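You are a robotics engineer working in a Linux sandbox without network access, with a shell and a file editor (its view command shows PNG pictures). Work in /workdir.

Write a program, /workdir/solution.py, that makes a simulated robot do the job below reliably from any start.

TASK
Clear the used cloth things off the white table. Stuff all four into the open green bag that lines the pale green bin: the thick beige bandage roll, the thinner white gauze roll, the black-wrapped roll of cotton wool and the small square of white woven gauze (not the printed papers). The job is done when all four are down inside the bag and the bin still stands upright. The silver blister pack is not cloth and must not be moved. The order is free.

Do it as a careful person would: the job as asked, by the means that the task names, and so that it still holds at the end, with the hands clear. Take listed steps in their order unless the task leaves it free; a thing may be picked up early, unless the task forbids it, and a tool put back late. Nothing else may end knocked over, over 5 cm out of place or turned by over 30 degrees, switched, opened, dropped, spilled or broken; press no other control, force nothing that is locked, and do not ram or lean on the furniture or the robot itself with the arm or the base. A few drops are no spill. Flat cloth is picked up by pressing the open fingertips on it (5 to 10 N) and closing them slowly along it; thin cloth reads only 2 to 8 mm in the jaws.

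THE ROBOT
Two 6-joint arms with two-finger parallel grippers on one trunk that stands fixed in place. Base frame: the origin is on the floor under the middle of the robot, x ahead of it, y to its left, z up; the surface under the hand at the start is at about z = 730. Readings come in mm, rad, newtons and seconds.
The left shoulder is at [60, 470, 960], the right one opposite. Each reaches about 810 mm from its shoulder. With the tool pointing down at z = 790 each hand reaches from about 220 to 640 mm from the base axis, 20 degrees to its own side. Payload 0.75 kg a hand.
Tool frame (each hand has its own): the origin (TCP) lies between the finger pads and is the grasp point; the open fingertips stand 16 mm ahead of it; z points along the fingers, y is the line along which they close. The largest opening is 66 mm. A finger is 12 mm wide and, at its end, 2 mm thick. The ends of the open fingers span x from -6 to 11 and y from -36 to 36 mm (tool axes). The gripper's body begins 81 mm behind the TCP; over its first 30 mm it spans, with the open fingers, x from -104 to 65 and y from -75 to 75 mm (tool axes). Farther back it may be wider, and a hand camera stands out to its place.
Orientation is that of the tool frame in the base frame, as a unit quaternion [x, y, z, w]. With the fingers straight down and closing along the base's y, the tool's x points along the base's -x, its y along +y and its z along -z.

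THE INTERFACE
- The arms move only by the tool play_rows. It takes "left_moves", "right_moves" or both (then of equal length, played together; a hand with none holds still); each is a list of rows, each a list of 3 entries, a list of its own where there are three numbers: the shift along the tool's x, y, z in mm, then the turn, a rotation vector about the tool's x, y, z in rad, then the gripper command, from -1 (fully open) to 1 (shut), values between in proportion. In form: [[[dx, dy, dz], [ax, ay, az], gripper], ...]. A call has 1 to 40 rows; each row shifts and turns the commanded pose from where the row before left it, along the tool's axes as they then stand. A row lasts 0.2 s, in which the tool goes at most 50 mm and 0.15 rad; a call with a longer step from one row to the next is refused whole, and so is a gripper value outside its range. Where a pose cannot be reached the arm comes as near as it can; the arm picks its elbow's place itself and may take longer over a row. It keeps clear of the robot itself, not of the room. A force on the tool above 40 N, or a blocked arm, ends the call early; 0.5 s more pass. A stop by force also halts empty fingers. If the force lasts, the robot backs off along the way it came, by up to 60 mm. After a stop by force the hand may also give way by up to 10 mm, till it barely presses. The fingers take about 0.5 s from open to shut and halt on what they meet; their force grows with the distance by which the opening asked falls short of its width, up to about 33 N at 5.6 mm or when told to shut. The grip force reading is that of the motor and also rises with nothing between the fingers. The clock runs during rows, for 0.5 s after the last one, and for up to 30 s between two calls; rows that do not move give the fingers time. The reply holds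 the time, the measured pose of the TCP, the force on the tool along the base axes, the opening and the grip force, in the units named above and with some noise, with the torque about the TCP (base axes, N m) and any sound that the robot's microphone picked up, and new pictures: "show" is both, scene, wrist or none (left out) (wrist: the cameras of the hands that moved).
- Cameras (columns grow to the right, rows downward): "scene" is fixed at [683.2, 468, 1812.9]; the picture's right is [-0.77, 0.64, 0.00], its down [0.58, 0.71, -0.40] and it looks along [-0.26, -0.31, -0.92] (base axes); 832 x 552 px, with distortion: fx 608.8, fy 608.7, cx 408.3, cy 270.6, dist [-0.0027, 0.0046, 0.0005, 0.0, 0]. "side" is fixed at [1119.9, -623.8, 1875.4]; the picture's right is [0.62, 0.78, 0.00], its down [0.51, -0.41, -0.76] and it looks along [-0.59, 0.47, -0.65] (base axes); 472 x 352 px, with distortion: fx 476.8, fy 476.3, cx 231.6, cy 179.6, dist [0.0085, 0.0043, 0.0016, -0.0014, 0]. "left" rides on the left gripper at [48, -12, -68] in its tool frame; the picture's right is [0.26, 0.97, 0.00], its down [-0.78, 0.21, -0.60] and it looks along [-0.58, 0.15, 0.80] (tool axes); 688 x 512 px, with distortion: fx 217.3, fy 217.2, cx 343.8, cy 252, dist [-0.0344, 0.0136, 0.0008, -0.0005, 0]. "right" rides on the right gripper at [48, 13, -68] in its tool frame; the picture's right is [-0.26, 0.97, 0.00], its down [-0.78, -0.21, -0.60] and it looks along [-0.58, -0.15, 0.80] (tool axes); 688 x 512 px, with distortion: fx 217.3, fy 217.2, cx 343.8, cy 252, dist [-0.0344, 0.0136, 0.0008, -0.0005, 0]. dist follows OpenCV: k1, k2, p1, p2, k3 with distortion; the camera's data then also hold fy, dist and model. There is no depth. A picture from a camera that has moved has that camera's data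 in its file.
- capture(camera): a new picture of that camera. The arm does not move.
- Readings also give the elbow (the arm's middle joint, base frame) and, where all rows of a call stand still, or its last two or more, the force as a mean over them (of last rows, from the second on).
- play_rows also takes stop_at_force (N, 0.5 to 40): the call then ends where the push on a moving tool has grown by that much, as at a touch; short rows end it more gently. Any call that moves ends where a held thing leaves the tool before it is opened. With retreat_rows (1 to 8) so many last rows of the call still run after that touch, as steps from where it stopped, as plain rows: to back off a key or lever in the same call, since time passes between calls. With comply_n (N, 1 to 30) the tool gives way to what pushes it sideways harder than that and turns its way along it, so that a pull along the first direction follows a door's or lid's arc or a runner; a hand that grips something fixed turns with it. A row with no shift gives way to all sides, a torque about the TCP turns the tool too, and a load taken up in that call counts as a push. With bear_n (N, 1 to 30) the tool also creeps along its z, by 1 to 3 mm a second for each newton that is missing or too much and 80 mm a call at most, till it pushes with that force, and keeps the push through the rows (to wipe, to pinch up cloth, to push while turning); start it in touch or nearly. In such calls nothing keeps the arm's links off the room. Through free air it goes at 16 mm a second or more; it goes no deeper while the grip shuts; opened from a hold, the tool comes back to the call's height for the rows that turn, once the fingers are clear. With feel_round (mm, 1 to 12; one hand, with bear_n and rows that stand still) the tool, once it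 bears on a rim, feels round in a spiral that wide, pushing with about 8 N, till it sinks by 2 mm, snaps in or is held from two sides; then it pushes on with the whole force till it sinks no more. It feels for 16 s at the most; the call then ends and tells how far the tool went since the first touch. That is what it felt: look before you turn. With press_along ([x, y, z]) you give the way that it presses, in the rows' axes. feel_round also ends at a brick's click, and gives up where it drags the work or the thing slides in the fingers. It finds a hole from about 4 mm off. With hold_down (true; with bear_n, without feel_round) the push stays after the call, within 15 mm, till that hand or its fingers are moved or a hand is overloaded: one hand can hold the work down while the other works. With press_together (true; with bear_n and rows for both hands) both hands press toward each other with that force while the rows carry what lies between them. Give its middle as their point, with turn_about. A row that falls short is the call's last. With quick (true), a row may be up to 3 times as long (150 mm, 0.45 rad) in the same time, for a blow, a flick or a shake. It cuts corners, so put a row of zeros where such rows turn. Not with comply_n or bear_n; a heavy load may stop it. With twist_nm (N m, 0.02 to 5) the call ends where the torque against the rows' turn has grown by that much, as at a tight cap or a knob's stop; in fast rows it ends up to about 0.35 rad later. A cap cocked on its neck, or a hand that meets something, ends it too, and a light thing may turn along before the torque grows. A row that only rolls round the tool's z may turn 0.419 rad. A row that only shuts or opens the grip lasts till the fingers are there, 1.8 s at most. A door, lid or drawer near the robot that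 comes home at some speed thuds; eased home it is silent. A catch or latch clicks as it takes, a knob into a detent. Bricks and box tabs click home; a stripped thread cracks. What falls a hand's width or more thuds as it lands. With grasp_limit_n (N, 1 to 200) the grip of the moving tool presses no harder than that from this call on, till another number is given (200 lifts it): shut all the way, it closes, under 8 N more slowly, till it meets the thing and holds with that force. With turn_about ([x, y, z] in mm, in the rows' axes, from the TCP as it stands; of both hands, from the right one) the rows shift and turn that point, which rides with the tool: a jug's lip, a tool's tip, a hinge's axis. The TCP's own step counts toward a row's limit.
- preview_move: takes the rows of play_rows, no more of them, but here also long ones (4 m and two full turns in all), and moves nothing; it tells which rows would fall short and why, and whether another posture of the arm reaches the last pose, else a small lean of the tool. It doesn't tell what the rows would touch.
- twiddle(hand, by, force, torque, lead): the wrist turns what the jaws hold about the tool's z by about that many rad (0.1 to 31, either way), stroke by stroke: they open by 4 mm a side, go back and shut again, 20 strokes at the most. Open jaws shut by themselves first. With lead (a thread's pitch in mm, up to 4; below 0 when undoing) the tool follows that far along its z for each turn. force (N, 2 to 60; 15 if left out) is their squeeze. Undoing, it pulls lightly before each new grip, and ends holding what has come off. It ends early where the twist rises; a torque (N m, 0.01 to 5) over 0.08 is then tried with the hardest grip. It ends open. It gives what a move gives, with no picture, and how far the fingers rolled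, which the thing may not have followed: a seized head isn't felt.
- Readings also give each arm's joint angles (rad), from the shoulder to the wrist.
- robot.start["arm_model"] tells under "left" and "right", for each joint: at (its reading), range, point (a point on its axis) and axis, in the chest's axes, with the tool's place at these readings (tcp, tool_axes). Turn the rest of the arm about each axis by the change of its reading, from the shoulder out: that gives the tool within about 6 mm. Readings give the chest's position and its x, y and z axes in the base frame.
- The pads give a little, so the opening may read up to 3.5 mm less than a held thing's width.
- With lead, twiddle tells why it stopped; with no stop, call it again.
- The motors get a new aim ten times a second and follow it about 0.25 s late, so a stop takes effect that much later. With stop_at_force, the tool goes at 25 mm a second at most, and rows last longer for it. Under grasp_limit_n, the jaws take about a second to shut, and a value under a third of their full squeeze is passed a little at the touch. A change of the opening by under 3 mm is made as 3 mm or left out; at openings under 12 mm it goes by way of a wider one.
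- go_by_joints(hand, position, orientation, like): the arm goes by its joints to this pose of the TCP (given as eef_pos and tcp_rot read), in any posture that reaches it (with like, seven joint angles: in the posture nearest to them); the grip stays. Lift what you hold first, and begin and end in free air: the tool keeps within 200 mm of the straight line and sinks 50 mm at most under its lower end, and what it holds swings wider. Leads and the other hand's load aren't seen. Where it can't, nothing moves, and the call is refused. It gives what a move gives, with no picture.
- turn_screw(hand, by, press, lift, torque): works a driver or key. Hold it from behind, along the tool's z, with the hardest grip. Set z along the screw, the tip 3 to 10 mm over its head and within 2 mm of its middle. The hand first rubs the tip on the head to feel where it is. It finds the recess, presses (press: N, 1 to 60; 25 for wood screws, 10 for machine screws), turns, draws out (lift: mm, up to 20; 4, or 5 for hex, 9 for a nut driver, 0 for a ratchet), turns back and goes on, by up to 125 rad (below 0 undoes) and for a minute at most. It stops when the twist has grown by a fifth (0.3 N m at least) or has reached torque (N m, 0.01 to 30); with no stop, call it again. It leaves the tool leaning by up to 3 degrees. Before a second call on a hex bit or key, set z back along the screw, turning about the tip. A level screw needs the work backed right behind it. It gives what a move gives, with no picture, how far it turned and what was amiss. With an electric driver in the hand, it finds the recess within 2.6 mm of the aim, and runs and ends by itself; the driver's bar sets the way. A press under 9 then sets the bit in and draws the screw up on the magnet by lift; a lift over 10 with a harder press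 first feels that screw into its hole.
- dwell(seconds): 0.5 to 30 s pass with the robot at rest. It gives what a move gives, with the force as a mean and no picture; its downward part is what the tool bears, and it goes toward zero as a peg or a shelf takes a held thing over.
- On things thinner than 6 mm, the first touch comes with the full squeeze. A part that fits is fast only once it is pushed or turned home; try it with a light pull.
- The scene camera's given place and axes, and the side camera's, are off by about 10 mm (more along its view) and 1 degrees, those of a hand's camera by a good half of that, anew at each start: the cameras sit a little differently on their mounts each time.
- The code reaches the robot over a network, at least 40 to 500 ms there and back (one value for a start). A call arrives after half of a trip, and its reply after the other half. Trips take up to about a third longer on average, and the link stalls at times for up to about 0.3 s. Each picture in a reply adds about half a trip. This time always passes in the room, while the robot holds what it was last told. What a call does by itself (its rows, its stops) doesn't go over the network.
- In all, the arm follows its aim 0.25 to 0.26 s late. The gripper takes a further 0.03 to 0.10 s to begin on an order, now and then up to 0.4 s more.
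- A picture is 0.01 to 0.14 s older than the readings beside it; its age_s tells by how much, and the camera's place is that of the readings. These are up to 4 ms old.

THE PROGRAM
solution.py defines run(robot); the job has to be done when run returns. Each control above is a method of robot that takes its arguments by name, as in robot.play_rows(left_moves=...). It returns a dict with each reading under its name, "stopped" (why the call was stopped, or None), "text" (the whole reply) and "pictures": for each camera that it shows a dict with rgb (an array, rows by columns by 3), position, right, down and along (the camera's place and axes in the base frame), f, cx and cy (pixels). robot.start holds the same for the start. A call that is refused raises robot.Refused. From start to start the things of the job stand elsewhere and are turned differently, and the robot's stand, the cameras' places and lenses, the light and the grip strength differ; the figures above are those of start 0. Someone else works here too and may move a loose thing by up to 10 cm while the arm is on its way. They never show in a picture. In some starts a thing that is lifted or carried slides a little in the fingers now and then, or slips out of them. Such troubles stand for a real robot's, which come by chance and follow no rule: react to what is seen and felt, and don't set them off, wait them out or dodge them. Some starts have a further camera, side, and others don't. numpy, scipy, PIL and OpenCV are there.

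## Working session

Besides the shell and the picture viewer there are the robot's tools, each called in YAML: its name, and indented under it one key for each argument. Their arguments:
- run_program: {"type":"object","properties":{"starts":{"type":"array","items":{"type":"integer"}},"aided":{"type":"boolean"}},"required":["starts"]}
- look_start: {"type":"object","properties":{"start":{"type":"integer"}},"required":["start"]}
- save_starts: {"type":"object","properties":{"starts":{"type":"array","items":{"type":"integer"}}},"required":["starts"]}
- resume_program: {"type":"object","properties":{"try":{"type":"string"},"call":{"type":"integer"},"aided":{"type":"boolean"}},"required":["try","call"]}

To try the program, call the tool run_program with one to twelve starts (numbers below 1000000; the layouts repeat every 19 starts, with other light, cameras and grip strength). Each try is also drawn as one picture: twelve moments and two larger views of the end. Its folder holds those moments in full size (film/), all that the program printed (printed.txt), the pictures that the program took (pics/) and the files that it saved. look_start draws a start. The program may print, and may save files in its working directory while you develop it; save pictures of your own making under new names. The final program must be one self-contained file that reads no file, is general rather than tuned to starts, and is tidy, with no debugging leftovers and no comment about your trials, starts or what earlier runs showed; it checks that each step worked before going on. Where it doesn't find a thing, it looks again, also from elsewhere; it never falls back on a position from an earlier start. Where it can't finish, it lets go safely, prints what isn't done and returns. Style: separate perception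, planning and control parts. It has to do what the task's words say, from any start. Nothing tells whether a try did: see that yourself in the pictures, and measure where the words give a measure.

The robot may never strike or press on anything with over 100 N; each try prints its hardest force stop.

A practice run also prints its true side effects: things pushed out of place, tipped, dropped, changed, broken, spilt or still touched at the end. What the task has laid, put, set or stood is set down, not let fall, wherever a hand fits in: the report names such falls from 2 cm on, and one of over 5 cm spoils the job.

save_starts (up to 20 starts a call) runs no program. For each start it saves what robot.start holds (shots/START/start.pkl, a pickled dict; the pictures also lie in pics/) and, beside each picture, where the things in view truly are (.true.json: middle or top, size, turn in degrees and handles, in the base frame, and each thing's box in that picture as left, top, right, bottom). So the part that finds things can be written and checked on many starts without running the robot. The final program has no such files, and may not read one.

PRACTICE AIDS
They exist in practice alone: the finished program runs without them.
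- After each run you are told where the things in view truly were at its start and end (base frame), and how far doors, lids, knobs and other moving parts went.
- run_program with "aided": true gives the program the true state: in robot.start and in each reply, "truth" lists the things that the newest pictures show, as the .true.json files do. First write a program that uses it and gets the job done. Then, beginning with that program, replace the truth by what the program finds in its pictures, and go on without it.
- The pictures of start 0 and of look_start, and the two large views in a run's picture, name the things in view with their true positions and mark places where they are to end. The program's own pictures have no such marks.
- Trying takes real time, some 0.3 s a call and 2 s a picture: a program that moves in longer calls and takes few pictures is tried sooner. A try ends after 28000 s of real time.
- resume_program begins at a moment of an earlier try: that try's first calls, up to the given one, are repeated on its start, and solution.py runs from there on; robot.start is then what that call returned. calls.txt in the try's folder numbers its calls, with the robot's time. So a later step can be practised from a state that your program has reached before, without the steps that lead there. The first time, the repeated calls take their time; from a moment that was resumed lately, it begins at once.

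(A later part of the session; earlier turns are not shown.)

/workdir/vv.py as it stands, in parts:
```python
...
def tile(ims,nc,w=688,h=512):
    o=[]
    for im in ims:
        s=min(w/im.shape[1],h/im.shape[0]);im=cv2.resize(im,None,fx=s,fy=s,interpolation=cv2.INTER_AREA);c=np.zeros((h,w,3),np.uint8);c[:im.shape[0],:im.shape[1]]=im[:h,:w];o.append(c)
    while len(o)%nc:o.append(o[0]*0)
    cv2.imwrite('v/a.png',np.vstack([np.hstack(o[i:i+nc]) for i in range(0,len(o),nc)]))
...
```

run_program:
  starts: [2008,2010]
  aided: true

```text
start 2008: the program ran to its end; ended at 354 s after 151 calls; force stops 0; side effects: none; picture: runs/016_start2008/film.png
truly, at the start (base frame, mm): blister pack middle [421.0, -130.0, 732.0], turned 2.0 degrees; crepe bandage middle [509.0, 80.0, 750.0]; waste bin middle [392.0, 350.0, 861.0], turned -87.0 degrees; gauze bandage middle [370.0, 80.0, 745.0]; cotton wool roll middle [500.0, -29.0, 747.0]; gauze swab middle [370.0, -40.0, 731.0], its own corners [[350.0, -85.0, 731.0], [415.0, -60.0, 731.0], [390.0, 5.0, 731.0], [325.0, -20.0, 731.0]], 100% lying open; hand gel pump bottle pump middle [362.0, -525.0, 928.0], slid to -0.0 (shut 0.0, open 13.0); lid middle [360.0, -620.0, 940.0], turned 100.0 degrees; bin liner middle [392.0, 348.0, 875.0]; bin handle middle [411.0, 192.0, 891.0], turned to -0.0 degrees (shut 0.0, open 220.0); lid middle [455.0, -490.0, 859.0], turned 80.0 degrees; hand gel pump bottle middle [360.0, -515.0, 818.0], turned 100.0 degrees; water bottle middle [360.0, -620.0, 836.0], turned 100.0 degrees; medicine bottle middle [455.0, -490.0, 798.0], turned 80.0 degrees; rubber stamp middle [350.0, -425.0, 769.0], turned 80.0 degrees; tumbler middle [450.0, -600.0, 776.0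], turned 0.0 degrees
truly, at the end (base frame, mm): blister pack middle [421.0, -130.0, 732.0], turned 2.0 degrees; crepe bandage middle [334.0, 374.0, 756.0]; waste bin middle [392.0, 350.0, 861.0], turned -87.0 degrees; gauze bandage middle [412.0, 348.0, 750.0]; cotton wool roll middle [376.0, 328.0, 766.0]; gauze swab middle [371.0, 343.0, 738.0], its own corners [[344.0, 316.0, 738.0], [411.0, 323.0, 742.0], [382.0, 376.0, 740.0], [336.0, 364.0, 735.0]], 72% lying open; hand gel pump bottle pump middle [362.0, -525.0, 928.0], slid to -0.0 (shut 0.0, open 13.0); lid middle [360.0, -620.0, 940.0], turned 100.0 degrees; bin liner middle [387.0, 352.0, 875.0]; lid middle [455.0, -490.0, 859.0], turned 80.0 degrees; hand gel pump bottle middle [360.0, -515.0, 818.0], turned 100.0 degrees; water bottle middle [360.0, -620.0, 836.0], turned 100.0 degrees; medicine bottle middle [455.0, -490.0, 798.0], turned 80.0 degrees; rubber stamp middle [350.0, -425.0, 769.0], turned 80.0 degrees; bin handle middle [411.0, 192.0, 891.0], turned to -0.0 degrees (shut 0.0, open 220.0); tumbler middle [450.0, -600.0, 776.0], turned 0.0 degrees
truly, parts that move: hand gel pump bottle pump slides from 0 (shut) to 13 (open) mm: -0 at the start, -0 to -0 on the way, -0 at the end; bin handle turns from 0 (shut) to 220 (open) degrees: -0 at the start, -0 to -0 on the way, -0 at the end; Monday lid turns from 0 (shut) to 125 (open) degrees: -0 at the start, -0 to -0 on the way, -0 at the end; Tuesday lid turns from 0 (shut) to 125 (open) degrees: -0 at the start, -0 to -0 on the way, -0 at the end; tweezer arm turns from 0 (shut) to 2 (open) degrees: -0 at the start, -0 to -0 on the way, -0 at the end; Wednesday lid turns from 0 (shut) to 125 (open) degrees: -0 at the start, -0 to -0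 on the way, -0 at the end; Thursday lid turns from 0 (shut) to 125 (open) degrees: -0 at the start, -0 to -0 on the way, -0 at the end; Friday lid turns from 0 (shut) to 125 (open) degrees: -0 at the start, -0 to -0 on the way, -0 at the end
All four things are in the bag, and the bin stands.

start 2010: the program ran to its end; ended at 307 s after 125 calls; force stops 0; side effects: none; picture: runs/016_start2010/film.png
truly, at the start (base frame, mm): blister pack middle [508.0, -224.0, 732.0], turned 177.0 degrees; crepe bandage middle [509.0, 80.0, 750.0]; waste bin middle [416.0, 379.0, 861.0], turned 28.0 degrees; gauze bandage middle [370.0, 80.0, 745.0]; cotton wool roll middle [500.0, -29.0, 747.0]; gauze swab middle [370.0, -40.0, 731.0], its own corners [[350.0, -85.0, 731.0], [415.0, -60.0, 731.0], [390.0, 5.0, 731.0], [325.0, -20.0, 731.0]], 100% lying open; hand gel pump bottle pump middle [362.0, -525.0, 928.0], slid to -0.0 (shut 0.0, open 13.0); lid middle [360.0, -620.0, 940.0], turned 100.0 degrees; bin liner middle [418.0, 380.0, 875.0]; lid middle [455.0, -490.0, 859.0], turned 80.0 degrees; hand gel pump bottle middle [360.0, -515.0, 818.0], turned 100.0 degrees; water bottle middle [360.0, -620.0, 836.0], turned 100.0 degrees; medicine bottle middle [455.0, -490.0, 798.0], turned 80.0 degrees; rubber stamp middle [350.0, -425.0, 769.0], turned 80.0 degrees; bin handle middle [551.0, 463.0, 891.0], turned to -0.0 degrees (shut 0.0, open 220.0); tumbler middle [450.0, -600.0, 776.0], turned 0.0 degrees
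truly, at the end (base frame, mm): blister pack middle [508.0, -224.0, 732.0], turned 177.0 degrees; crepe bandage middle [364.0, 403.0, 757.0]; waste bin middle [416.0, 379.0, 861.0], turned 28.0 degrees; gauze bandage middle [421.0, 361.0, 750.0]; cotton wool roll middle [459.0, 399.0, 753.0]; gauze swab middle [401.0, 365.0, 737.0], its own corners [[382.0, 330.0, 747.0], [444.0, 351.0, 736.0], [414.0, 400.0, 735.0], [363.0, 383.0, 735.0]], 77% lying open; hand gel pump bottle pump middle [362.0, -525.0, 928.0], slid to -0.0 (shut 0.0, open 13.0); lid middle [360.0, -620.0, 940.0], turned 100.0 degrees; bin liner middle [415.0, 378.0, 874.0]; lid middle [455.0, -490.0, 859.0], turned 80.0 degrees; hand gel pump bottle middle [360.0, -515.0, 818.0], turned 100.0 degrees; water bottle middle [360.0, -620.0, 836.0], turned 100.0 degrees; bin handle middle [551.0, 463.0, 891.0], turned to -0.0 degrees (shut 0.0, open 220.0); medicine bottle middle [455.0, -490.0, 798.0], turned 80.0 degrees; rubber stamp middle [350.0, -425.0, 769.0], turned 80.0 degrees; tumbler middle [450.0, -600.0, 776.0], turned 0.0 degrees
truly, parts that move: hand gel pump bottle pump slides from 0 (shut) to 13 (open) mm: -0 at the start, -0 to -0 on the way, -0 at the end; bin handle turns from 0 (shut) to 220 (open) degrees: -0 at the start, -0 to -0 on the way, -0 at the end; Monday lid turns from 0 (shut) to 125 (open) degrees: -0 at the start, -0 to -0 on the way, -0 at the end; Tuesday lid turns from 0 (shut) to 125 (open) degrees: -0 at the start, -0 to -0 on the way, -0 at the end; tweezer arm turns from 0 (shut) to 2 (open) degrees: -0 at the start, -0 to -0 on the way, -0 at the end; Wednesday lid turns from 0 (shut) to 125 (open) degrees: -0 at the start, -0 to -0 on the way, -0 at the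 end; Thursday lid turns from 0 (shut) to 125 (open) degrees: -0 at the start, -0 to -0 on the way, -0 at the end
All four things are in the bag, and the bin stands.
```

```bash
cd /workdir; cp final_015.py solution.py; sed -n 1,100p runs/016_start2010/trace.txt | cut -c1-170; grep -E 'bin \[|STOW|SET' runs/016_start2010/trace.txt | tail -12 | cut -c1-150
```

```text
   0.0   views 0 [('scene', 89), ('right', 88), ('left', 57), ('side', 20)] [array([ 0.1, -0. ,  0. ]), array([-0. , -0. ,  0.1])]
   0.0   bin [414.3 371.9] 28 0.022 (array([-1.7, -7.1]), 0)
   7.1    mv l [ 342.6  392.8 1100.5] err [ 1.   0.6 -1.2] 0.1 F [12.  -4.9  7.9] op 66.0 [416. 379. 861.]
   8.1   views 1 [('left', 32)] [array([-0.1,  0.1, -0. ])]
  12.8    mv l [ 355.2   48.9 1096.8] err [-1.3 -2.4 -4.8] 1.2 F [-14.5  22.9 -14.9] op 66.0 [416. 379. 861.]
  13.7   views 2 [('left', 103)] [array([ 0. , -0.1,  0.1])]
  17.4    mv l [ 356.6   48.9 1094.8] err [ 0.2 -2.4 -6.8] 0.8 F [-3.1  3.9 -8.9] op 66.0 [416. 379. 861.]
  18.2   views 3 [('left', 55)] [array([ 0.4,  0.3, -0.1])]
  18.2   bin [415.5 371.6] 28 0.027 (array([-0.5, -7.4]), 0)
  18.2   found 3 gauze s [369.9 -46.1] 21 s0.90 e[-0.1 -6.1] | bandage [509.8  74.3] 197 s0.88 e[ 0.8 -5.7] | gauze r [370.6  74.9] 91 s0.87 e[ 0.6 -5.1] | cotton  [498.4
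  18.2   found 3 
  18.2 PICK left gauze square cost 0.2
  30.8    mv l [359.5 -25.5 855. ] err [1.3 0.  8.5] 1.1 F [ 2.7 -3.3  6. ] op 66.0 [416. 379. 861.]
  31.8   views 4 [('left', 31)] [array([-0.2, -0.2, -0.1])]
  31.8   found 4 gauze s [369.5 -45.9] 21 s0.94 e[-0.5 -5.9] | gauze r [373.4  71.5] 78 s0.51 e[ 3.4 -8.5]
  31.8   lined [369.  -44.9 749.1] cost 0.2 lean 13 tilt 0 clear 93
  36.5    mv l [357.3 -24.3 844.2] err [-0.3  1.2 -2.3] 0.2 F [-4.4  8.9  2.2] op 46.0 [416. 379. 861.]
  38.2    mv l [363.8 -35.  799.9] err [0.5 0.2 2.1] 0.3 F [-11.3  20.3   3.5] op 46.0 [416. 379. 861.]
  39.1   views 5 [('left', 20)] [array([-0.1, -0.1, -0. ])]
  39.1   found 5 gauze s [369.1 -45.9] 110 s0.96 e[-0.9 -5.9]
  41.3    mv l [366.  -37.8 782.2] err [ 1.   0.2 -1. ] 0.2 F [-10.6  18.5   3.1] op 46.0 [416. 379. 861.]
  42.6    mv l [366.5 -40.9 770.9] err [ 0.  -0.2  0.4] 0.3 F [-11.7  19.    5. ] op 46.0 [416. 379. 861.]
  44.0    mv l [366.9 -41.5 759.1] err [-0.9  1.4  0.3] 0.3 F [-11.5  20.    5.3] op 46.0 [416. 379. 861.]
  51.8 GRIP op 2.5 off [ 3.3 -5.2 -0.5]
  53.5    mv l [358.2 -27.6 750.3] err [ -8.   12.4 -23.1] 3.0 F [  9.2 -15.4  -8.8] op 2.5 [416. 379. 861.]
  55.3    mv l [360.2 -34.  802.8] err [-2.5  0.2  0.1] 0.5 F [ 12.3 -21.6  -7.5] op 2.5 [416. 379. 861.]
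  57.0    mv l [358.5 -23.4 847.1] err [0.9 2.1 0.6] 0.2 F [ 13.  -22.1  -5.4] op 2.5 [416. 379. 861.]
  57.0 STOW (array([409.5, 367.9, 774.9]), np.float64(1.3), 14)
  63.0    mv l [ 402.   370.4 1094.9] err [-7.5  2.5  4. ] 1.8 F [16.2 -3.8  6.5] op 2.5 [416. 379. 861.]
  64.0   views 6 [('scene', 165), ('left', 66)] [array([-0.1,  0.3, -0.1])]
  64.0   bin [416.3 372.8] 29 0.021 (array([ 0.3, -6.2]), 1)
  66.8    mv l [ 409.9  367.8 1090.8] err [ 0.4 -0.1 -0.1] 0.3 F [-13.7   3.2 -10. ] op 2.5 [416. 379. 861.]
  68.7    mv l [ 413.2  366.9 1027.8] err [ 3.8 -1.   0.2] 0.3 F [1.4 0.3 7.5] op 2.5 [416. 379. 861.]
  70.9    mv l [414.7 364.7 931.9] err [ 5.2 -3.2 -1. ] 0.4 F [ 2.4 -0.1  6.8] op 2.5 [416. 379. 861.]
  73.0    mv l [412.4 365.  846.1] err [ 2.9 -2.9 -1.5] 0.6 F [ 3.  -1.5  6.5] op 2.5 [416. 379. 861.]
  82.5 SET [414.2 367.3 757.2] F [3.  0.7 6.4] op 2.5
  86.8    mv l [404.6 373.3 854. ] err [-4.9  5.4  0.1] 1.3 F [ -0.1  -0.2 -10.3] op 66.0 [416. 379. 861.]
  89.0    mv l [406.6 371.4 950.2] err [-2.9  3.5  1.5] 0.7 F [ 0.5  0.7 -9.7] op 66.0 [416. 379. 861.]
  91.6    mv l [ 400.1  371.4 1091.3] err [-9.4  3.5  0.4] 0.2 F [-2.4 -0.2 -9.2] op 66.0 [416. 379. 861.]
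  92.5   views 7 [('scene', 164), ('left', 56)] [array([-0.1, -0. , -0. ])]
  92.5   bin [416.8 372. ] 29 0.022 (array([ 0.8, -7. ]), 1)
  92.5 BAG 7 [('scene', [0, 0, 0]), ('left', [29, 0, 2400])]
  92.5   stowed {'gauze square': True}
  92.5 PICK left gauze roll cost 0.3
 100.5    mv l [373.3  64.2 846.6] err [ 2.7 -9.  -6.5] 0.9 F [-11.1  15.4   2.2] op 66.0 [416. 379. 861.]
 101.4   views 8 [('left', 47)] [array([0.5, 0.1, 0.6])]
 101.4   found 8 gauze r [370.   75.4] 91 s0.98 e[ 0.  -4.6]
 101.4   lined [370.   75.7 753.3] cost 0.4 lean 2 tilt -0 clear 61
 103.7    mv l [368.5  70.6 846.1] err [-1.8 -1.2 -7.1] 1.1 F [ 5.  -9.  -4.8] op 66.0 [416. 379. 861.]
 105.4    mv l [371.2  72.8 807.4] err [ 1.  -1.   4.1] 0.6 F [ 2.3 -3.2  5. ] op 66.0 [416. 379. 861.]
 106.4   views 9 [('left', 49)] [array([-0. ,  0.1,  0.5])]
 106.4   found 9 gauze r [369.   75.1] 90 s0.97 e[-1.  -4.9]
 108.4    mv l [370.7  74.9 787.9] err [ 0.6  0.6 -0.4] 0.4 F [-3.7  3.9  4.8] op 66.0 [416. 379. 861.]
 109.7    mv l [371.3  75.8 775.1] err [ 1.2  0.9 -0.1] 0.4 F [-6.   7.1  4.2] op 66.0 [416. 379. 861.]
 111.0    mv l [372.5  74.  765.6] err [ 2.4 -1.3  2.3] 0.7 F [ 3.1 -2.9  5.8] op 66.0 [416. 379. 861.]
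 112.3    mv l [370.3  75.7 756.3] err [ 0.2  0.2 -0. ] 0.3 F [ 1.6 -2.4  6. ] op 66.0 [416. 379. 861.]
 113.8    mv l [370.   76.1 753.2] err [-0.   0.4 -0.1] 0.3 F [ 1.1 -0.8  6.1] op 66.0 [416. 379. 861.]
 116.7 GRIP op 23.0 off [-0.7 -0.3 -0.1]
 118.4    mv l [365.7  79.7 773.5] err [-4.4  5.  -4.8] 1.3 F [ 2.4 -3.4 -8.8] op 23.0 [416. 379. 861.]
 120.0    mv l [370.   72.4 809.5] err [-0.1 -1.2  1.3] 0.5 F [-1.   1.6 -8.4] op 23.0 [416. 379. 861.]
 121.7    mv l [369.9  72.5 854.1] err [-0.4  0.6  0.9] 0.4 F [-1.3  0.3 -9.4] op 23.0 [416. 379. 861.]
 121.7 STOW (array([424.4, 363.9, 766.1]), np.float64(1.7), 14)
 127.9    mv l [ 415.4  365.  1084.3] err [-9.   1.1  2.1] 1.3 F [16.5 -3.5  5.6] op 23.0 [416. 379. 861.]
 128.8   views 10 [('scene', 164), ('left', 20)] [array([ 0.2,  0.3, -0. ])]
 128.8   bin [413.1 369.3] 30 0.024 (array([-2.9, -9.7]), 2)
 131.8    mv l [ 424.8  365.1 1082.6] err [0.4 1.2 0.5] 0.1 F [-14.8   3.6  -9.5] op 23.0 [416. 379. 861.]
 133.7    mv l [ 429.9  362.4 1015.9] err [ 5.5 -1.5 -3. ] 0.5 F [ 1.9 -0.4  6.8] op 23.0 [416. 379. 861.]
 135.9    mv l [429.5 361.1 923.6] err [ 5.2 -2.8 -0.6] 0.3 F [ 1.9 -1.   6.8] op 23.0 [416. 379. 861.]
 138.0    mv l [427.9 362.4 838.1] err [ 3.5 -1.5 -0.7] 0.6 F [ 2.7 -0.6  6.8] op 23.0 [416. 379. 861.]
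 147.4 SET [430.6 363.3 758.5] F [-4.   0.9 12.7] op 23.0
 151.6    mv l [415.3 368.6 839.8] err [-9.1  4.7 -5.4] 1.5 F [ 1.6 -1.  -9.5] op 66.0 [416. 379. 861.]
 153.9    mv l [421.8 369.4 943.1] err [-2.6  5.5  3.1] 1.0 F [  0.4   0.6 -10.3] op 66.0 [416. 379. 861.]
 156.5    mv l [ 415.3  365.3 1081. ] err [-9.1  1.4 -1.1] 0.3 F [ 1.4  0.3 -8. ] op 66.0 [416. 379. 861.]
 157.4   views 11 [('scene', 162), ('left', 9)] [array([ 0. ,  0.2, -0.1])]
 157.4   bin [408.6 373.1] 30 0.026 (array([-7.4, -5.9]), 2)
 157.4 BAG 11 [('scene', [0, 0, 0]), ('left', [107, 0, 3591])]
 157.4   stowed {'gauze square': True, 'gauze roll': True}
 157.4 PICK left bandage roll cost 0.4
 166.1    mv l [467.8  53.2 844.7] err [  5.5 -10.1  -1.7] 2.4 F [-12.   19.2   1.7] op 66.0 [416. 379. 861.]
 167.0   views 12 [('left', 0)] [array([0., 0., 0.])]
 167.0   found 12 bandage [511.1  77.8] 197 s0.97 e[ 2.1 -2.2]
 167.0   lined [507.7  76.9 757.5] cost 0.5 lean 27 tilt -1 clear 42
 169.3    mv l [460.2  66.8 833.3] err [ -3.8   3.3 -13.2] 1.7 F [ 14.4 -20.4  -7.3] op 66.0 [416. 379. 861.]
 171.1    mv l [492.   69.4 817.5] err [ 6.1 -0.8 15.5] 1.4 F [-14.8  17.3   3.6] op 66.0 [416. 379. 861.]
 172.1   views 13 [('left', 0)] [array([0., 0., 0.])]
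 172.1   found 13 bandage [513.4  77.5] 197 s0.95 e[ 4.4 -2.5]
 174.3    mv l [494.9  72.6 789.5] err [2.5 0.4 0.8] 0.5 F [-5.9  6.3  3.8] op 66.0 [416. 379. 861.]
 175.7    mv l [496.9  74.5 774.3] err [-1.2  0.5 -2.7] 0.4 F [-14.9  16.3   6.1] op 66.0 [416. 379. 861.]
 177.0    mv l [503.6  74.4 766.8] err [ 0.2 -1.1  0.4] 0.2 F [-15.2  17.1   6.4] op 66.0 [416. 379. 861.]
 178.3    mv l [505.6  76.2 760.9] err [-0.8 -0.3  0.8] 0.3 F [-15.4  17.4   6.4] op 66.0 [416. 379. 861.]
 179.7    mv l [508.2  76.2 756.1] err [ 0.5 -0.7 -1.4] 0.3 F [-12.9  14.8   5.9] op 66.0 [416. 379. 861.]
 182.0 GRIP op 36.8 off [ 1.6 -2.2 -1.1]
 183.8    mv l [492.   80.2 770. ] err [-4.8  6.7 -9.7] 1.6 F [ 16.1 -18.2 -10.4] op 36.8 [416. 379. 861.]
 185.4    mv l [480.7  67.4 806.7] err [-3.  -2.1  0.3] 0.4 F [ 16.3 -19.5  -7.5] op 36.8 [416. 379. 861.]
 187.1    mv l [463.9  66.7 847. ] err [-0.1  3.2  0.5] 0.3 F [ 15.2 -18.6  -5.4] op 36.8 [416. 379. 861.]
 187.1 STOW (array([403.9, 380.1, 773.8]), np.float64(1.8), 15)
 192.7    mv l [ 392.3  379.3 1092.4] err [-11.6  -0.9   2.6] 1.7 F [16.3 -7.2  6.8] op 36.8 [416. 379. 861.]
 193.7   views 14 [('scene', 163), ('left', 0)] [array([0., 0., 0.])]
 193.7   bin [409.5 371. ] 31 0.023 (array([-6.5, -8. ]), 3)
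 196.9    mv l [ 404.7  381.4 1090. ] err [0.8 1.3 0.2] 0.5 F [-14.1   5.8  -8.3] op 36.8 [416. 379. 861.]
 121.7 STOW (array([424.4, 363.9, 766.1]), np.float64(1.7), 14)
 128.8   bin [413.1 369.3] 30 0.024 (array([-2.9, -9.7]), 2)
 147.4 SET [430.6 363.3 758.5] F [-4.   0.9 12.7] op 23.0
 157.4   bin [408.6 373.1] 30 0.026 (array([-7.4, -5.9]), 2)
 187.1 STOW (array([403.9, 380.1, 773.8]), np.float64(1.8), 15)
 193.7   bin [409.5 371. ] 31 0.023 (array([-6.5, -8. ]), 3)
 212.5 SET [410.9 380.1 786.6] F [ 0.8 -0.1 11.8] op 36.8
 222.2   bin [412.1 372.9] 28 0.016 (array([-3.9, -6.1]), 0)
 256.4 STOW (array([428.3, 386.4, 789.6]), np.float64(1.5), 15)
 264.8   bin [412.1 372. ] 29 0.027 (array([-3.9, -7. ]), 1)
 284.3 SET [439.5 387.7 793. ] F [ 3.7 -1.  12.2] op 26.9
 293.8   bin [410.9 373.2] 28 0.032 (array([-5.1, -5.8]), 0)
```

```bash
cd /workdir; cat mont.py | head -30; python3 - <<'E'
from vv import *
ims=[]
for d,n in (('015_start2010',x) for x in ('003','030','046','067','083','102','117','135','148')):
    im=cv2.imread(f'runs/{d}/pics/{n}_left.png');im=np.uint8(np.clip(im*(200/np.percentile(im,92)),0,255));cv2.putText(im,n,(10,40),0,1.2,(0,0,255),2);ims.append(im)
tile(ims,3,516,384)
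E
```

```text
import pickle,sys,cv2,numpy as np
cam=sys.argv[1]; out=sys.argv[2]; ss=[int(x) for x in sys.argv[3:]]
ims=[]
for s in ss:
    d=pickle.load(open(f'shots/{s}/start.pkl','rb'))
    im=d['pictures'][cam]['rgb'][:,:,::-1].copy()
    cv2.putText(im,str(s),(10,30),0,1,(0,255,255),2)
    ims.append(im)
while len(ims)%2: ims.append(ims[0]*0)
cv2.imwrite(out,np.vstack([np.hstack(ims[i:i+2]) for i in range(0,len(ims),2)]))
```

View /workdir/v/a.png

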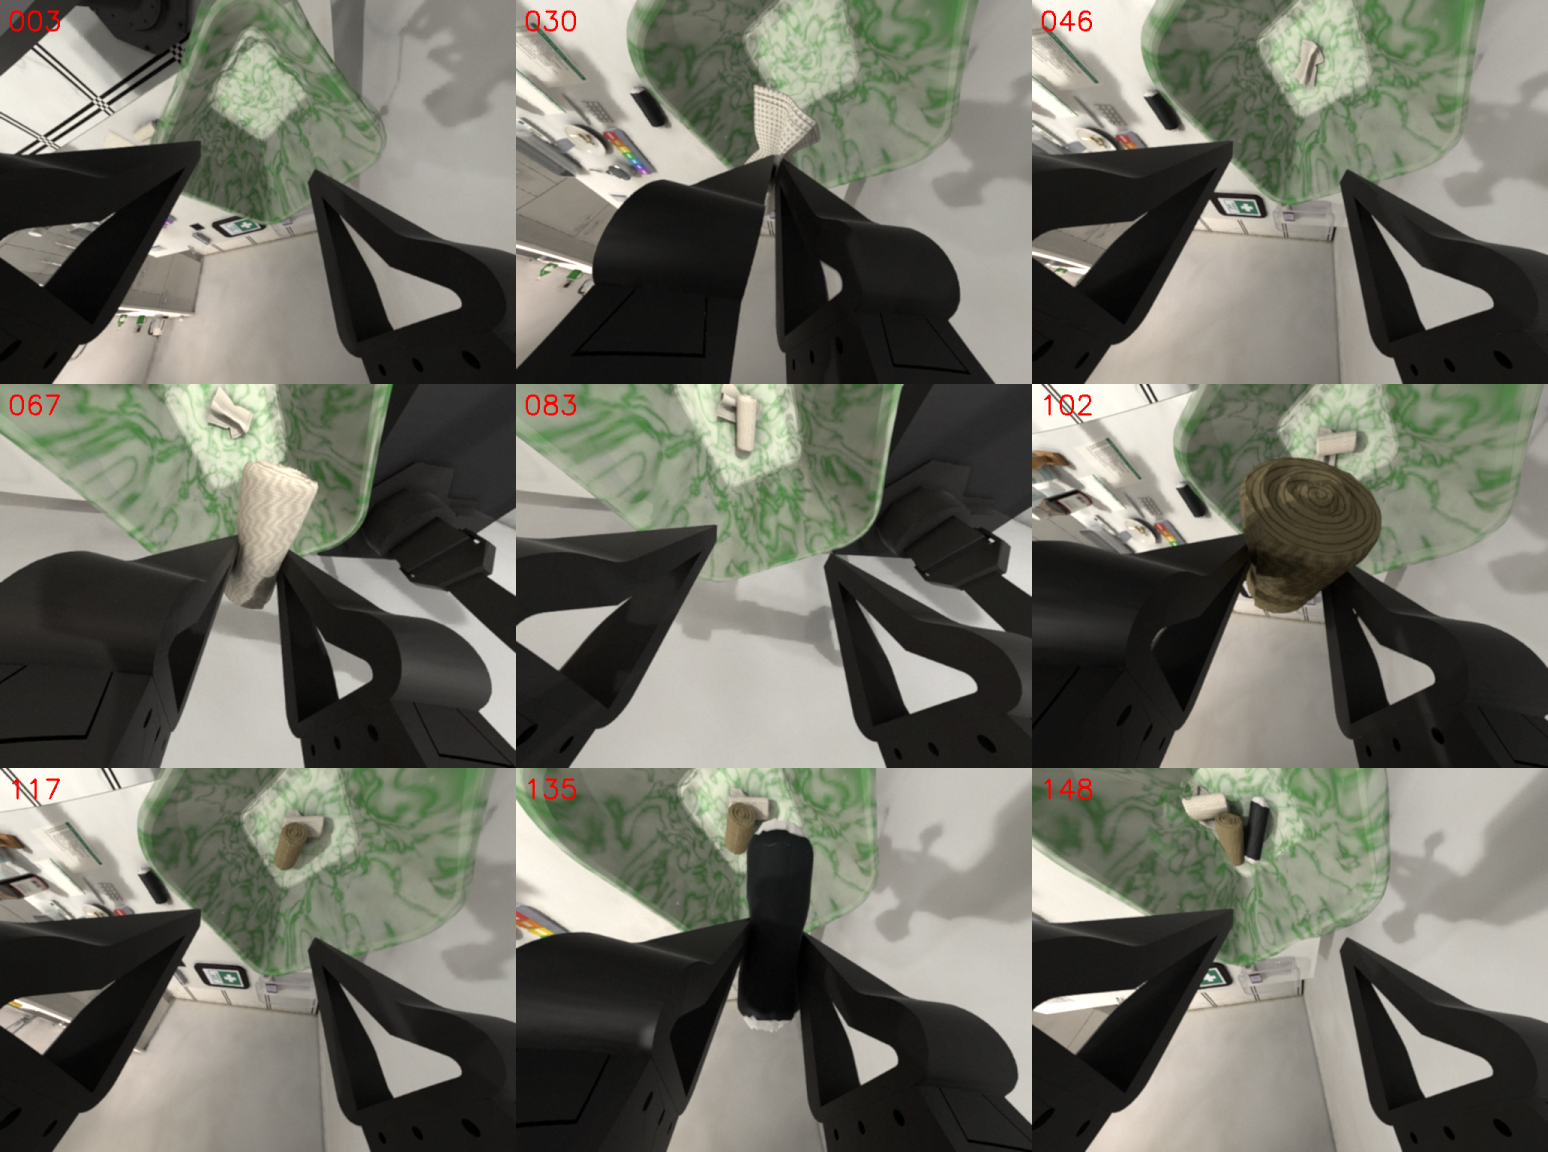

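run_program:
  starts: [3000,3001,3004,3007,3008,3009,3010,45678,123456,500001,777777,900123]

```text
start 3000: the program ran to its end; ended at 346 s after 133 calls; force stops 0; side effects: none; picture: runs/017_start3000/film.png
truly, at the start (base frame, mm): blister pack middle [556.0, -101.0, 732.0], turned 122.0 degrees; crepe bandage middle [509.0, 80.0, 750.0]; waste bin middle [474.0, 377.0, 861.0], turned 161.0 degrees; gauze bandage middle [370.0, 80.0, 745.0]; cotton wool roll middle [500.0, -29.0, 747.0]; gauze swab middle [370.0, -40.0, 731.0], its own corners [[350.0, -85.0, 731.0], [415.0, -60.0, 731.0], [390.0, 5.0, 731.0], [325.0, -20.0, 731.0]], 100% lying open; hand gel pump bottle pump middle [362.0, -525.0, 928.0], slid to -0.0 (shut 0.0, open 13.0); lid middle [360.0, -620.0, 940.0], turned 100.0 degrees; bin handle middle [320.0, 419.0, 891.0], turned to -0.0 degrees (shut 0.0, open 220.0); lid middle [455.0, -490.0, 859.0], turned 80.0 degrees; bin liner middle [472.0, 378.0, 875.0]; hand gel pump bottle middle [360.0, -515.0, 818.0], turned 100.0 degrees; water bottle middle [360.0, -620.0, 836.0], turned 100.0 degrees; medicine bottle middle [455.0, -490.0, 798.0], turned 80.0 degrees; rubber stamp middle [350.0, -425.0, 769.0], turned 80.0 degrees; tumbler middle [450.0, -600.0, 776.0], turned 0.0 degrees
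truly, at the end (base frame, mm): blister pack middle [556.0, -101.0, 732.0], turned 122.0 degrees; crepe bandage middle [455.0, 347.0, 755.0]; waste bin middle [474.0, 377.0, 861.0], turned 161.0 degrees; gauze bandage middle [429.0, 418.0, 749.0]; cotton wool roll middle [494.0, 405.0, 752.0]; gauze swab middle [470.0, 362.0, 736.0], its own corners [[498.0, 336.0, 737.0], [491.0, 399.0, 735.0], [442.0, 378.0, 737.0], [446.0, 330.0, 735.0]], 69% lying open; hand gel pump bottle pump middle [362.0, -525.0, 928.0], slid to -0.0 (shut 0.0, open 13.0); lid middle [360.0, -620.0, 940.0], turned 100.0 degrees; bin handle middle [320.0, 419.0, 891.0], turned to -0.0 degrees (shut 0.0, open 220.0); lid middle [455.0, -490.0, 859.0], turned 80.0 degrees; bin liner middle [466.0, 375.0, 874.0]; hand gel pump bottle middle [360.0, -515.0, 818.0], turned 100.0 degrees; water bottle middle [360.0, -620.0, 836.0], turned 100.0 degrees; medicine bottle middle [455.0, -490.0, 798.0], turned 80.0 degrees; rubber stamp middle [350.0, -425.0, 769.0], turned 80.0 degrees; tumbler middle [450.0, -600.0, 776.0], turned 0.0 degrees
truly, parts that move: hand gel pump bottle pump slides from 0 (shut) to 13 (open) mm: -0 at the start, -0 to -0 on the way, -0 at the end; bin handle turns from 0 (shut) to 220 (open) degrees: -0 at the start, -0 to -0 on the way, -0 at the end; Monday lid turns from 0 (shut) to 125 (open) degrees: -0 at the start, -0 to -0 on the way, -0 at the end; Tuesday lid turns from 0 (shut) to 125 (open) degrees: -0 at the start, -0 to -0 on the way, -0 at the end; tweezer arm turns from 0 (shut) to 2 (open) degrees: -0 at the start, -0 to -0 on the way, -0 at the end; Wednesday lid turns from 0 (shut) to 125 (open) degrees: -0 at the start, -0 to -0 on the way, -0 at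 the end; Thursday lid turns from 0 (shut) to 125 (open) degrees: -0 at the start, -0 to -0 on the way, -0 at the end; Friday lid turns from 0 (shut) to 125 (open) degrees: -0 at the start, -0 to -0 on the way, -0 at the end
All four things are in the bag, and the bin stands.

start 3001: the program ran to its end; ended at 373 s after 147 calls; force stops 0; side effects: none; picture: runs/017_start3001/film.png
truly, at the start (base frame, mm): blister pack middle [533.0, -98.0, 732.0], turned -95.0 degrees; crepe bandage middle [559.0, 80.0, 750.0]; waste bin middle [444.0, 279.0, 861.0], turned 81.0 degrees; gauze bandage middle [420.0, 80.0, 745.0]; cotton wool roll middle [550.0, -29.0, 747.0]; gauze swab middle [420.0, -40.0, 731.0], its own corners [[400.0, -85.0, 731.0], [465.0, -60.0, 731.0], [440.0, 5.0, 731.0], [375.0, -20.0, 731.0]], 100% lying open; hand gel pump bottle pump middle [412.0, -525.0, 928.0], slid to -0.0 (shut 0.0, open 13.0); lid middle [410.0, -620.0, 940.0], turned 100.0 degrees; bin liner middle [444.0, 281.0, 875.0]; lid middle [505.0, -490.0, 859.0], turned 80.0 degrees; hand gel pump bottle middle [410.0, -515.0, 818.0], turned 100.0 degrees; water bottle middle [410.0, -620.0, 836.0], turned 100.0 degrees; bin handle middle [457.0, 438.0, 891.0], turned to -0.0 degrees (shut 0.0, open 220.0); rubber stamp middle [400.0, -425.0, 769.0], turned 80.0 degrees; medicine bottle middle [505.0, -490.0, 798.0], turned 80.0 degrees
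truly, at the end (base frame, mm): blister pack middle [533.0, -98.0, 732.0], turned -95.0 degrees; crepe bandage middle [409.0, 271.0, 754.0]; waste bin middle [444.0, 279.0, 861.0], turned 81.0 degrees; gauze bandage middle [457.0, 311.0, 749.0]; cotton wool roll middle [477.0, 265.0, 764.0]; gauze swab middle [460.0, 266.0, 739.0], its own corners [[435.0, 285.0, 735.0], [454.0, 223.0, 735.0], [481.0, 282.0, 738.0], [483.0, 292.0, 749.0]], 52% lying open; hand gel pump bottle pump middle [412.0, -525.0, 928.0], slid to -0.0 (shut 0.0, open 13.0); lid middle [410.0, -620.0, 940.0], turned 100.0 degrees; bin handle middle [457.0, 438.0, 891.0], turned to -0.0 degrees (shut 0.0, open 220.0); bin liner middle [448.0, 280.0, 875.0]; lid middle [505.0, -490.0, 859.0], turned 80.0 degrees; hand gel pump bottle middle [410.0, -515.0, 818.0], turned 100.0 degrees; water bottle middle [410.0, -620.0, 836.0], turned 100.0 degrees; rubber stamp middle [400.0, -425.0, 769.0], turned 80.0 degrees; medicine bottle middle [505.0, -490.0, 798.0], turned 80.0 degrees
truly, parts that move: hand gel pump bottle pump slides from 0 (shut) to 13 (open) mm: -0 at the start, -0 to -0 on the way, -0 at the end; bin handle turns from 0 (shut) to 220 (open) degrees: -0 at the start, -0 to -0 on the way, -0 at the end; Monday lid turns from 0 (shut) to 125 (open) degrees: -0 at the start, -0 to -0 on the way, -0 at the end; tweezer arm turns from 0 (shut) to 2 (open) degrees: -0 at the start, -0 to -0 on the way, -0 at the end; Tuesday lid turns from 0 (shut) to 125 (open) degrees: -0 at the start, -0 to -0 on the way, -0 at the end; Wednesday lid turns from 0 (shut) to 125 (open) degrees: -0 at the start, -0 to -0 on the way, -0 at the end; Thursday lid turns from 0 (shut) to 125 (open) degrees: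 -0 at the start, -0 to -0 on the way, -0 at the end; Friday lid turns from 0 (shut) to 125 (open) degrees: -0 at the start, -0 to -0 on the way, -0 at the end
All four things are in the bag, and the bin stands.

start 3004: the program ran to its end; ended at 285 s after 121 calls; force stops 0; side effects: none; picture: runs/017_start3004/film.png
truly, at the start (base frame, mm): blister pack middle [447.0, -91.0, 732.0], turned -178.0 degrees; crepe bandage middle [509.0, 80.0, 750.0]; waste bin middle [424.0, 342.0, 861.0], turned 150.0 degrees; gauze bandage middle [370.0, 80.0, 745.0]; cotton wool roll middle [500.0, -29.0, 747.0]; gauze swab middle [370.0, -40.0, 731.0], its own corners [[350.0, -85.0, 731.0], [415.0, -60.0, 731.0], [390.0, 5.0, 731.0], [325.0, -20.0, 731.0]], 100% lying open; hand gel pump bottle pump middle [362.0, -525.0, 928.0], slid to -0.0 (shut 0.0, open 13.0); lid middle [360.0, -620.0, 940.0], turned 100.0 degrees; lid middle [455.0, -490.0, 859.0], turned 80.0 degrees; bin handle middle [281.0, 411.0, 891.0], turned to -0.0 degrees (shut 0.0, open 220.0); hand gel pump bottle middle [360.0, -515.0, 818.0], turned 100.0 degrees; bin liner middle [422.0, 343.0, 875.0]; water bottle middle [360.0, -620.0, 836.0], turned 100.0 degrees; medicine bottle middle [455.0, -490.0, 798.0], turned 80.0 degrees; rubber stamp middle [350.0, -425.0, 769.0], turned 80.0 degrees; tumbler middle [450.0, -600.0, 776.0], turned 0.0 degrees
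truly, at the end (base frame, mm): blister pack middle [447.0, -91.0, 732.0], turned -178.0 degrees; crepe bandage middle [403.0, 332.0, 756.0]; waste bin middle [424.0, 342.0, 861.0], turned 150.0 degrees; gauze bandage middle [458.0, 366.0, 752.0]; cotton wool roll middle [426.0, 386.0, 773.0]; gauze swab middle [448.0, 340.0, 738.0], its own corners [[425.0, 312.0, 736.0], [469.0, 312.0, 748.0], [477.0, 356.0, 736.0], [425.0, 373.0, 735.0]], 60% lying open; hand gel pump bottle pump middle [362.0, -525.0, 928.0], slid to -0.0 (shut 0.0, open 13.0); lid middle [360.0, -620.0, 940.0], turned 100.0 degrees; bin handle middle [281.0, 411.0, 891.0], turned to -0.0 degrees (shut 0.0, open 220.0); bin liner middle [428.0, 347.0, 875.0]; lid middle [455.0, -490.0, 859.0], turned 80.0 degrees; hand gel pump bottle middle [360.0, -515.0, 818.0], turned 100.0 degrees; water bottle middle [360.0, -620.0, 836.0], turned 100.0 degrees; medicine bottle middle [455.0, -490.0, 798.0], turned 80.0 degrees; rubber stamp middle [350.0, -425.0, 769.0], turned 80.0 degrees; tumbler middle [450.0, -600.0, 776.0], turned 0.0 degrees
truly, parts that move: hand gel pump bottle pump slides from 0 (shut) to 13 (open) mm: -0 at the start, -0 to -0 on the way, -0 at the end; bin handle turns from 0 (shut) to 220 (open) degrees: -0 at the start, -0 to -0 on the way, -0 at the end; Monday lid turns from 0 (shut) to 125 (open) degrees: -0 at the start, -0 to -0 on the way, -0 at the end; Tuesday lid turns from 0 (shut) to 125 (open) degrees: -0 at the start, -0 to -0 on the way, -0 at the end; tweezer arm turns from 0 (shut) to 2 (open) degrees: -0 at the start, -0 to -0 on the way, -0 at the end; Wednesday lid turns from 0 (shut) to 125 (open) degrees: -0 at the start, -0 to -0 on the way, -0 at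 the end; Thursday lid turns from 0 (shut) to 125 (open) degrees: -0 at the start, -0 to -0 on the way, -0 at the end; Friday lid turns from 0 (shut) to 125 (open) degrees: -0 at the start, -0 to -0 on the way, -0 at the end
All four things are in the bag, and the bin stands.

start 3007: the program ran to its end; ended at 299 s after 123 calls; force stops 0; side effects: none; picture: runs/017_start3007/film.png
truly, at the start (base frame, mm): blister pack middle [412.0, -93.0, 732.0], turned 35.0 degrees; crepe bandage middle [459.0, 80.0, 750.0]; waste bin middle [414.0, 369.0, 861.0], turned -16.0 degrees; gauze bandage middle [320.0, 80.0, 745.0]; cotton wool roll middle [450.0, -29.0, 747.0]; gauze swab middle [320.0, -40.0, 731.0], its own corners [[300.0, -85.0, 731.0], [365.0, -60.0, 731.0], [340.0, 5.0, 731.0], [275.0, -20.0, 731.0]], 100% lying open; hand gel pump bottle pump middle [312.0, -525.0, 928.0], slid to -0.0 (shut 0.0, open 13.0); lid middle [310.0, -620.0, 940.0], turned 100.0 degrees; lid middle [405.0, -490.0, 859.0], turned 80.0 degrees; bin liner middle [416.0, 368.0, 875.0]; hand gel pump bottle middle [310.0, -515.0, 818.0], turned 100.0 degrees; water bottle middle [310.0, -620.0, 836.0], turned 100.0 degrees; medicine bottle middle [405.0, -490.0, 798.0], turned 80.0 degrees; bin handle middle [570.0, 337.0, 891.0], turned to -0.0 degrees (shut 0.0, open 220.0); rubber stamp middle [300.0, -425.0, 769.0], turned 80.0 degrees; tumbler middle [400.0, -600.0, 776.0], turned 0.0 degrees
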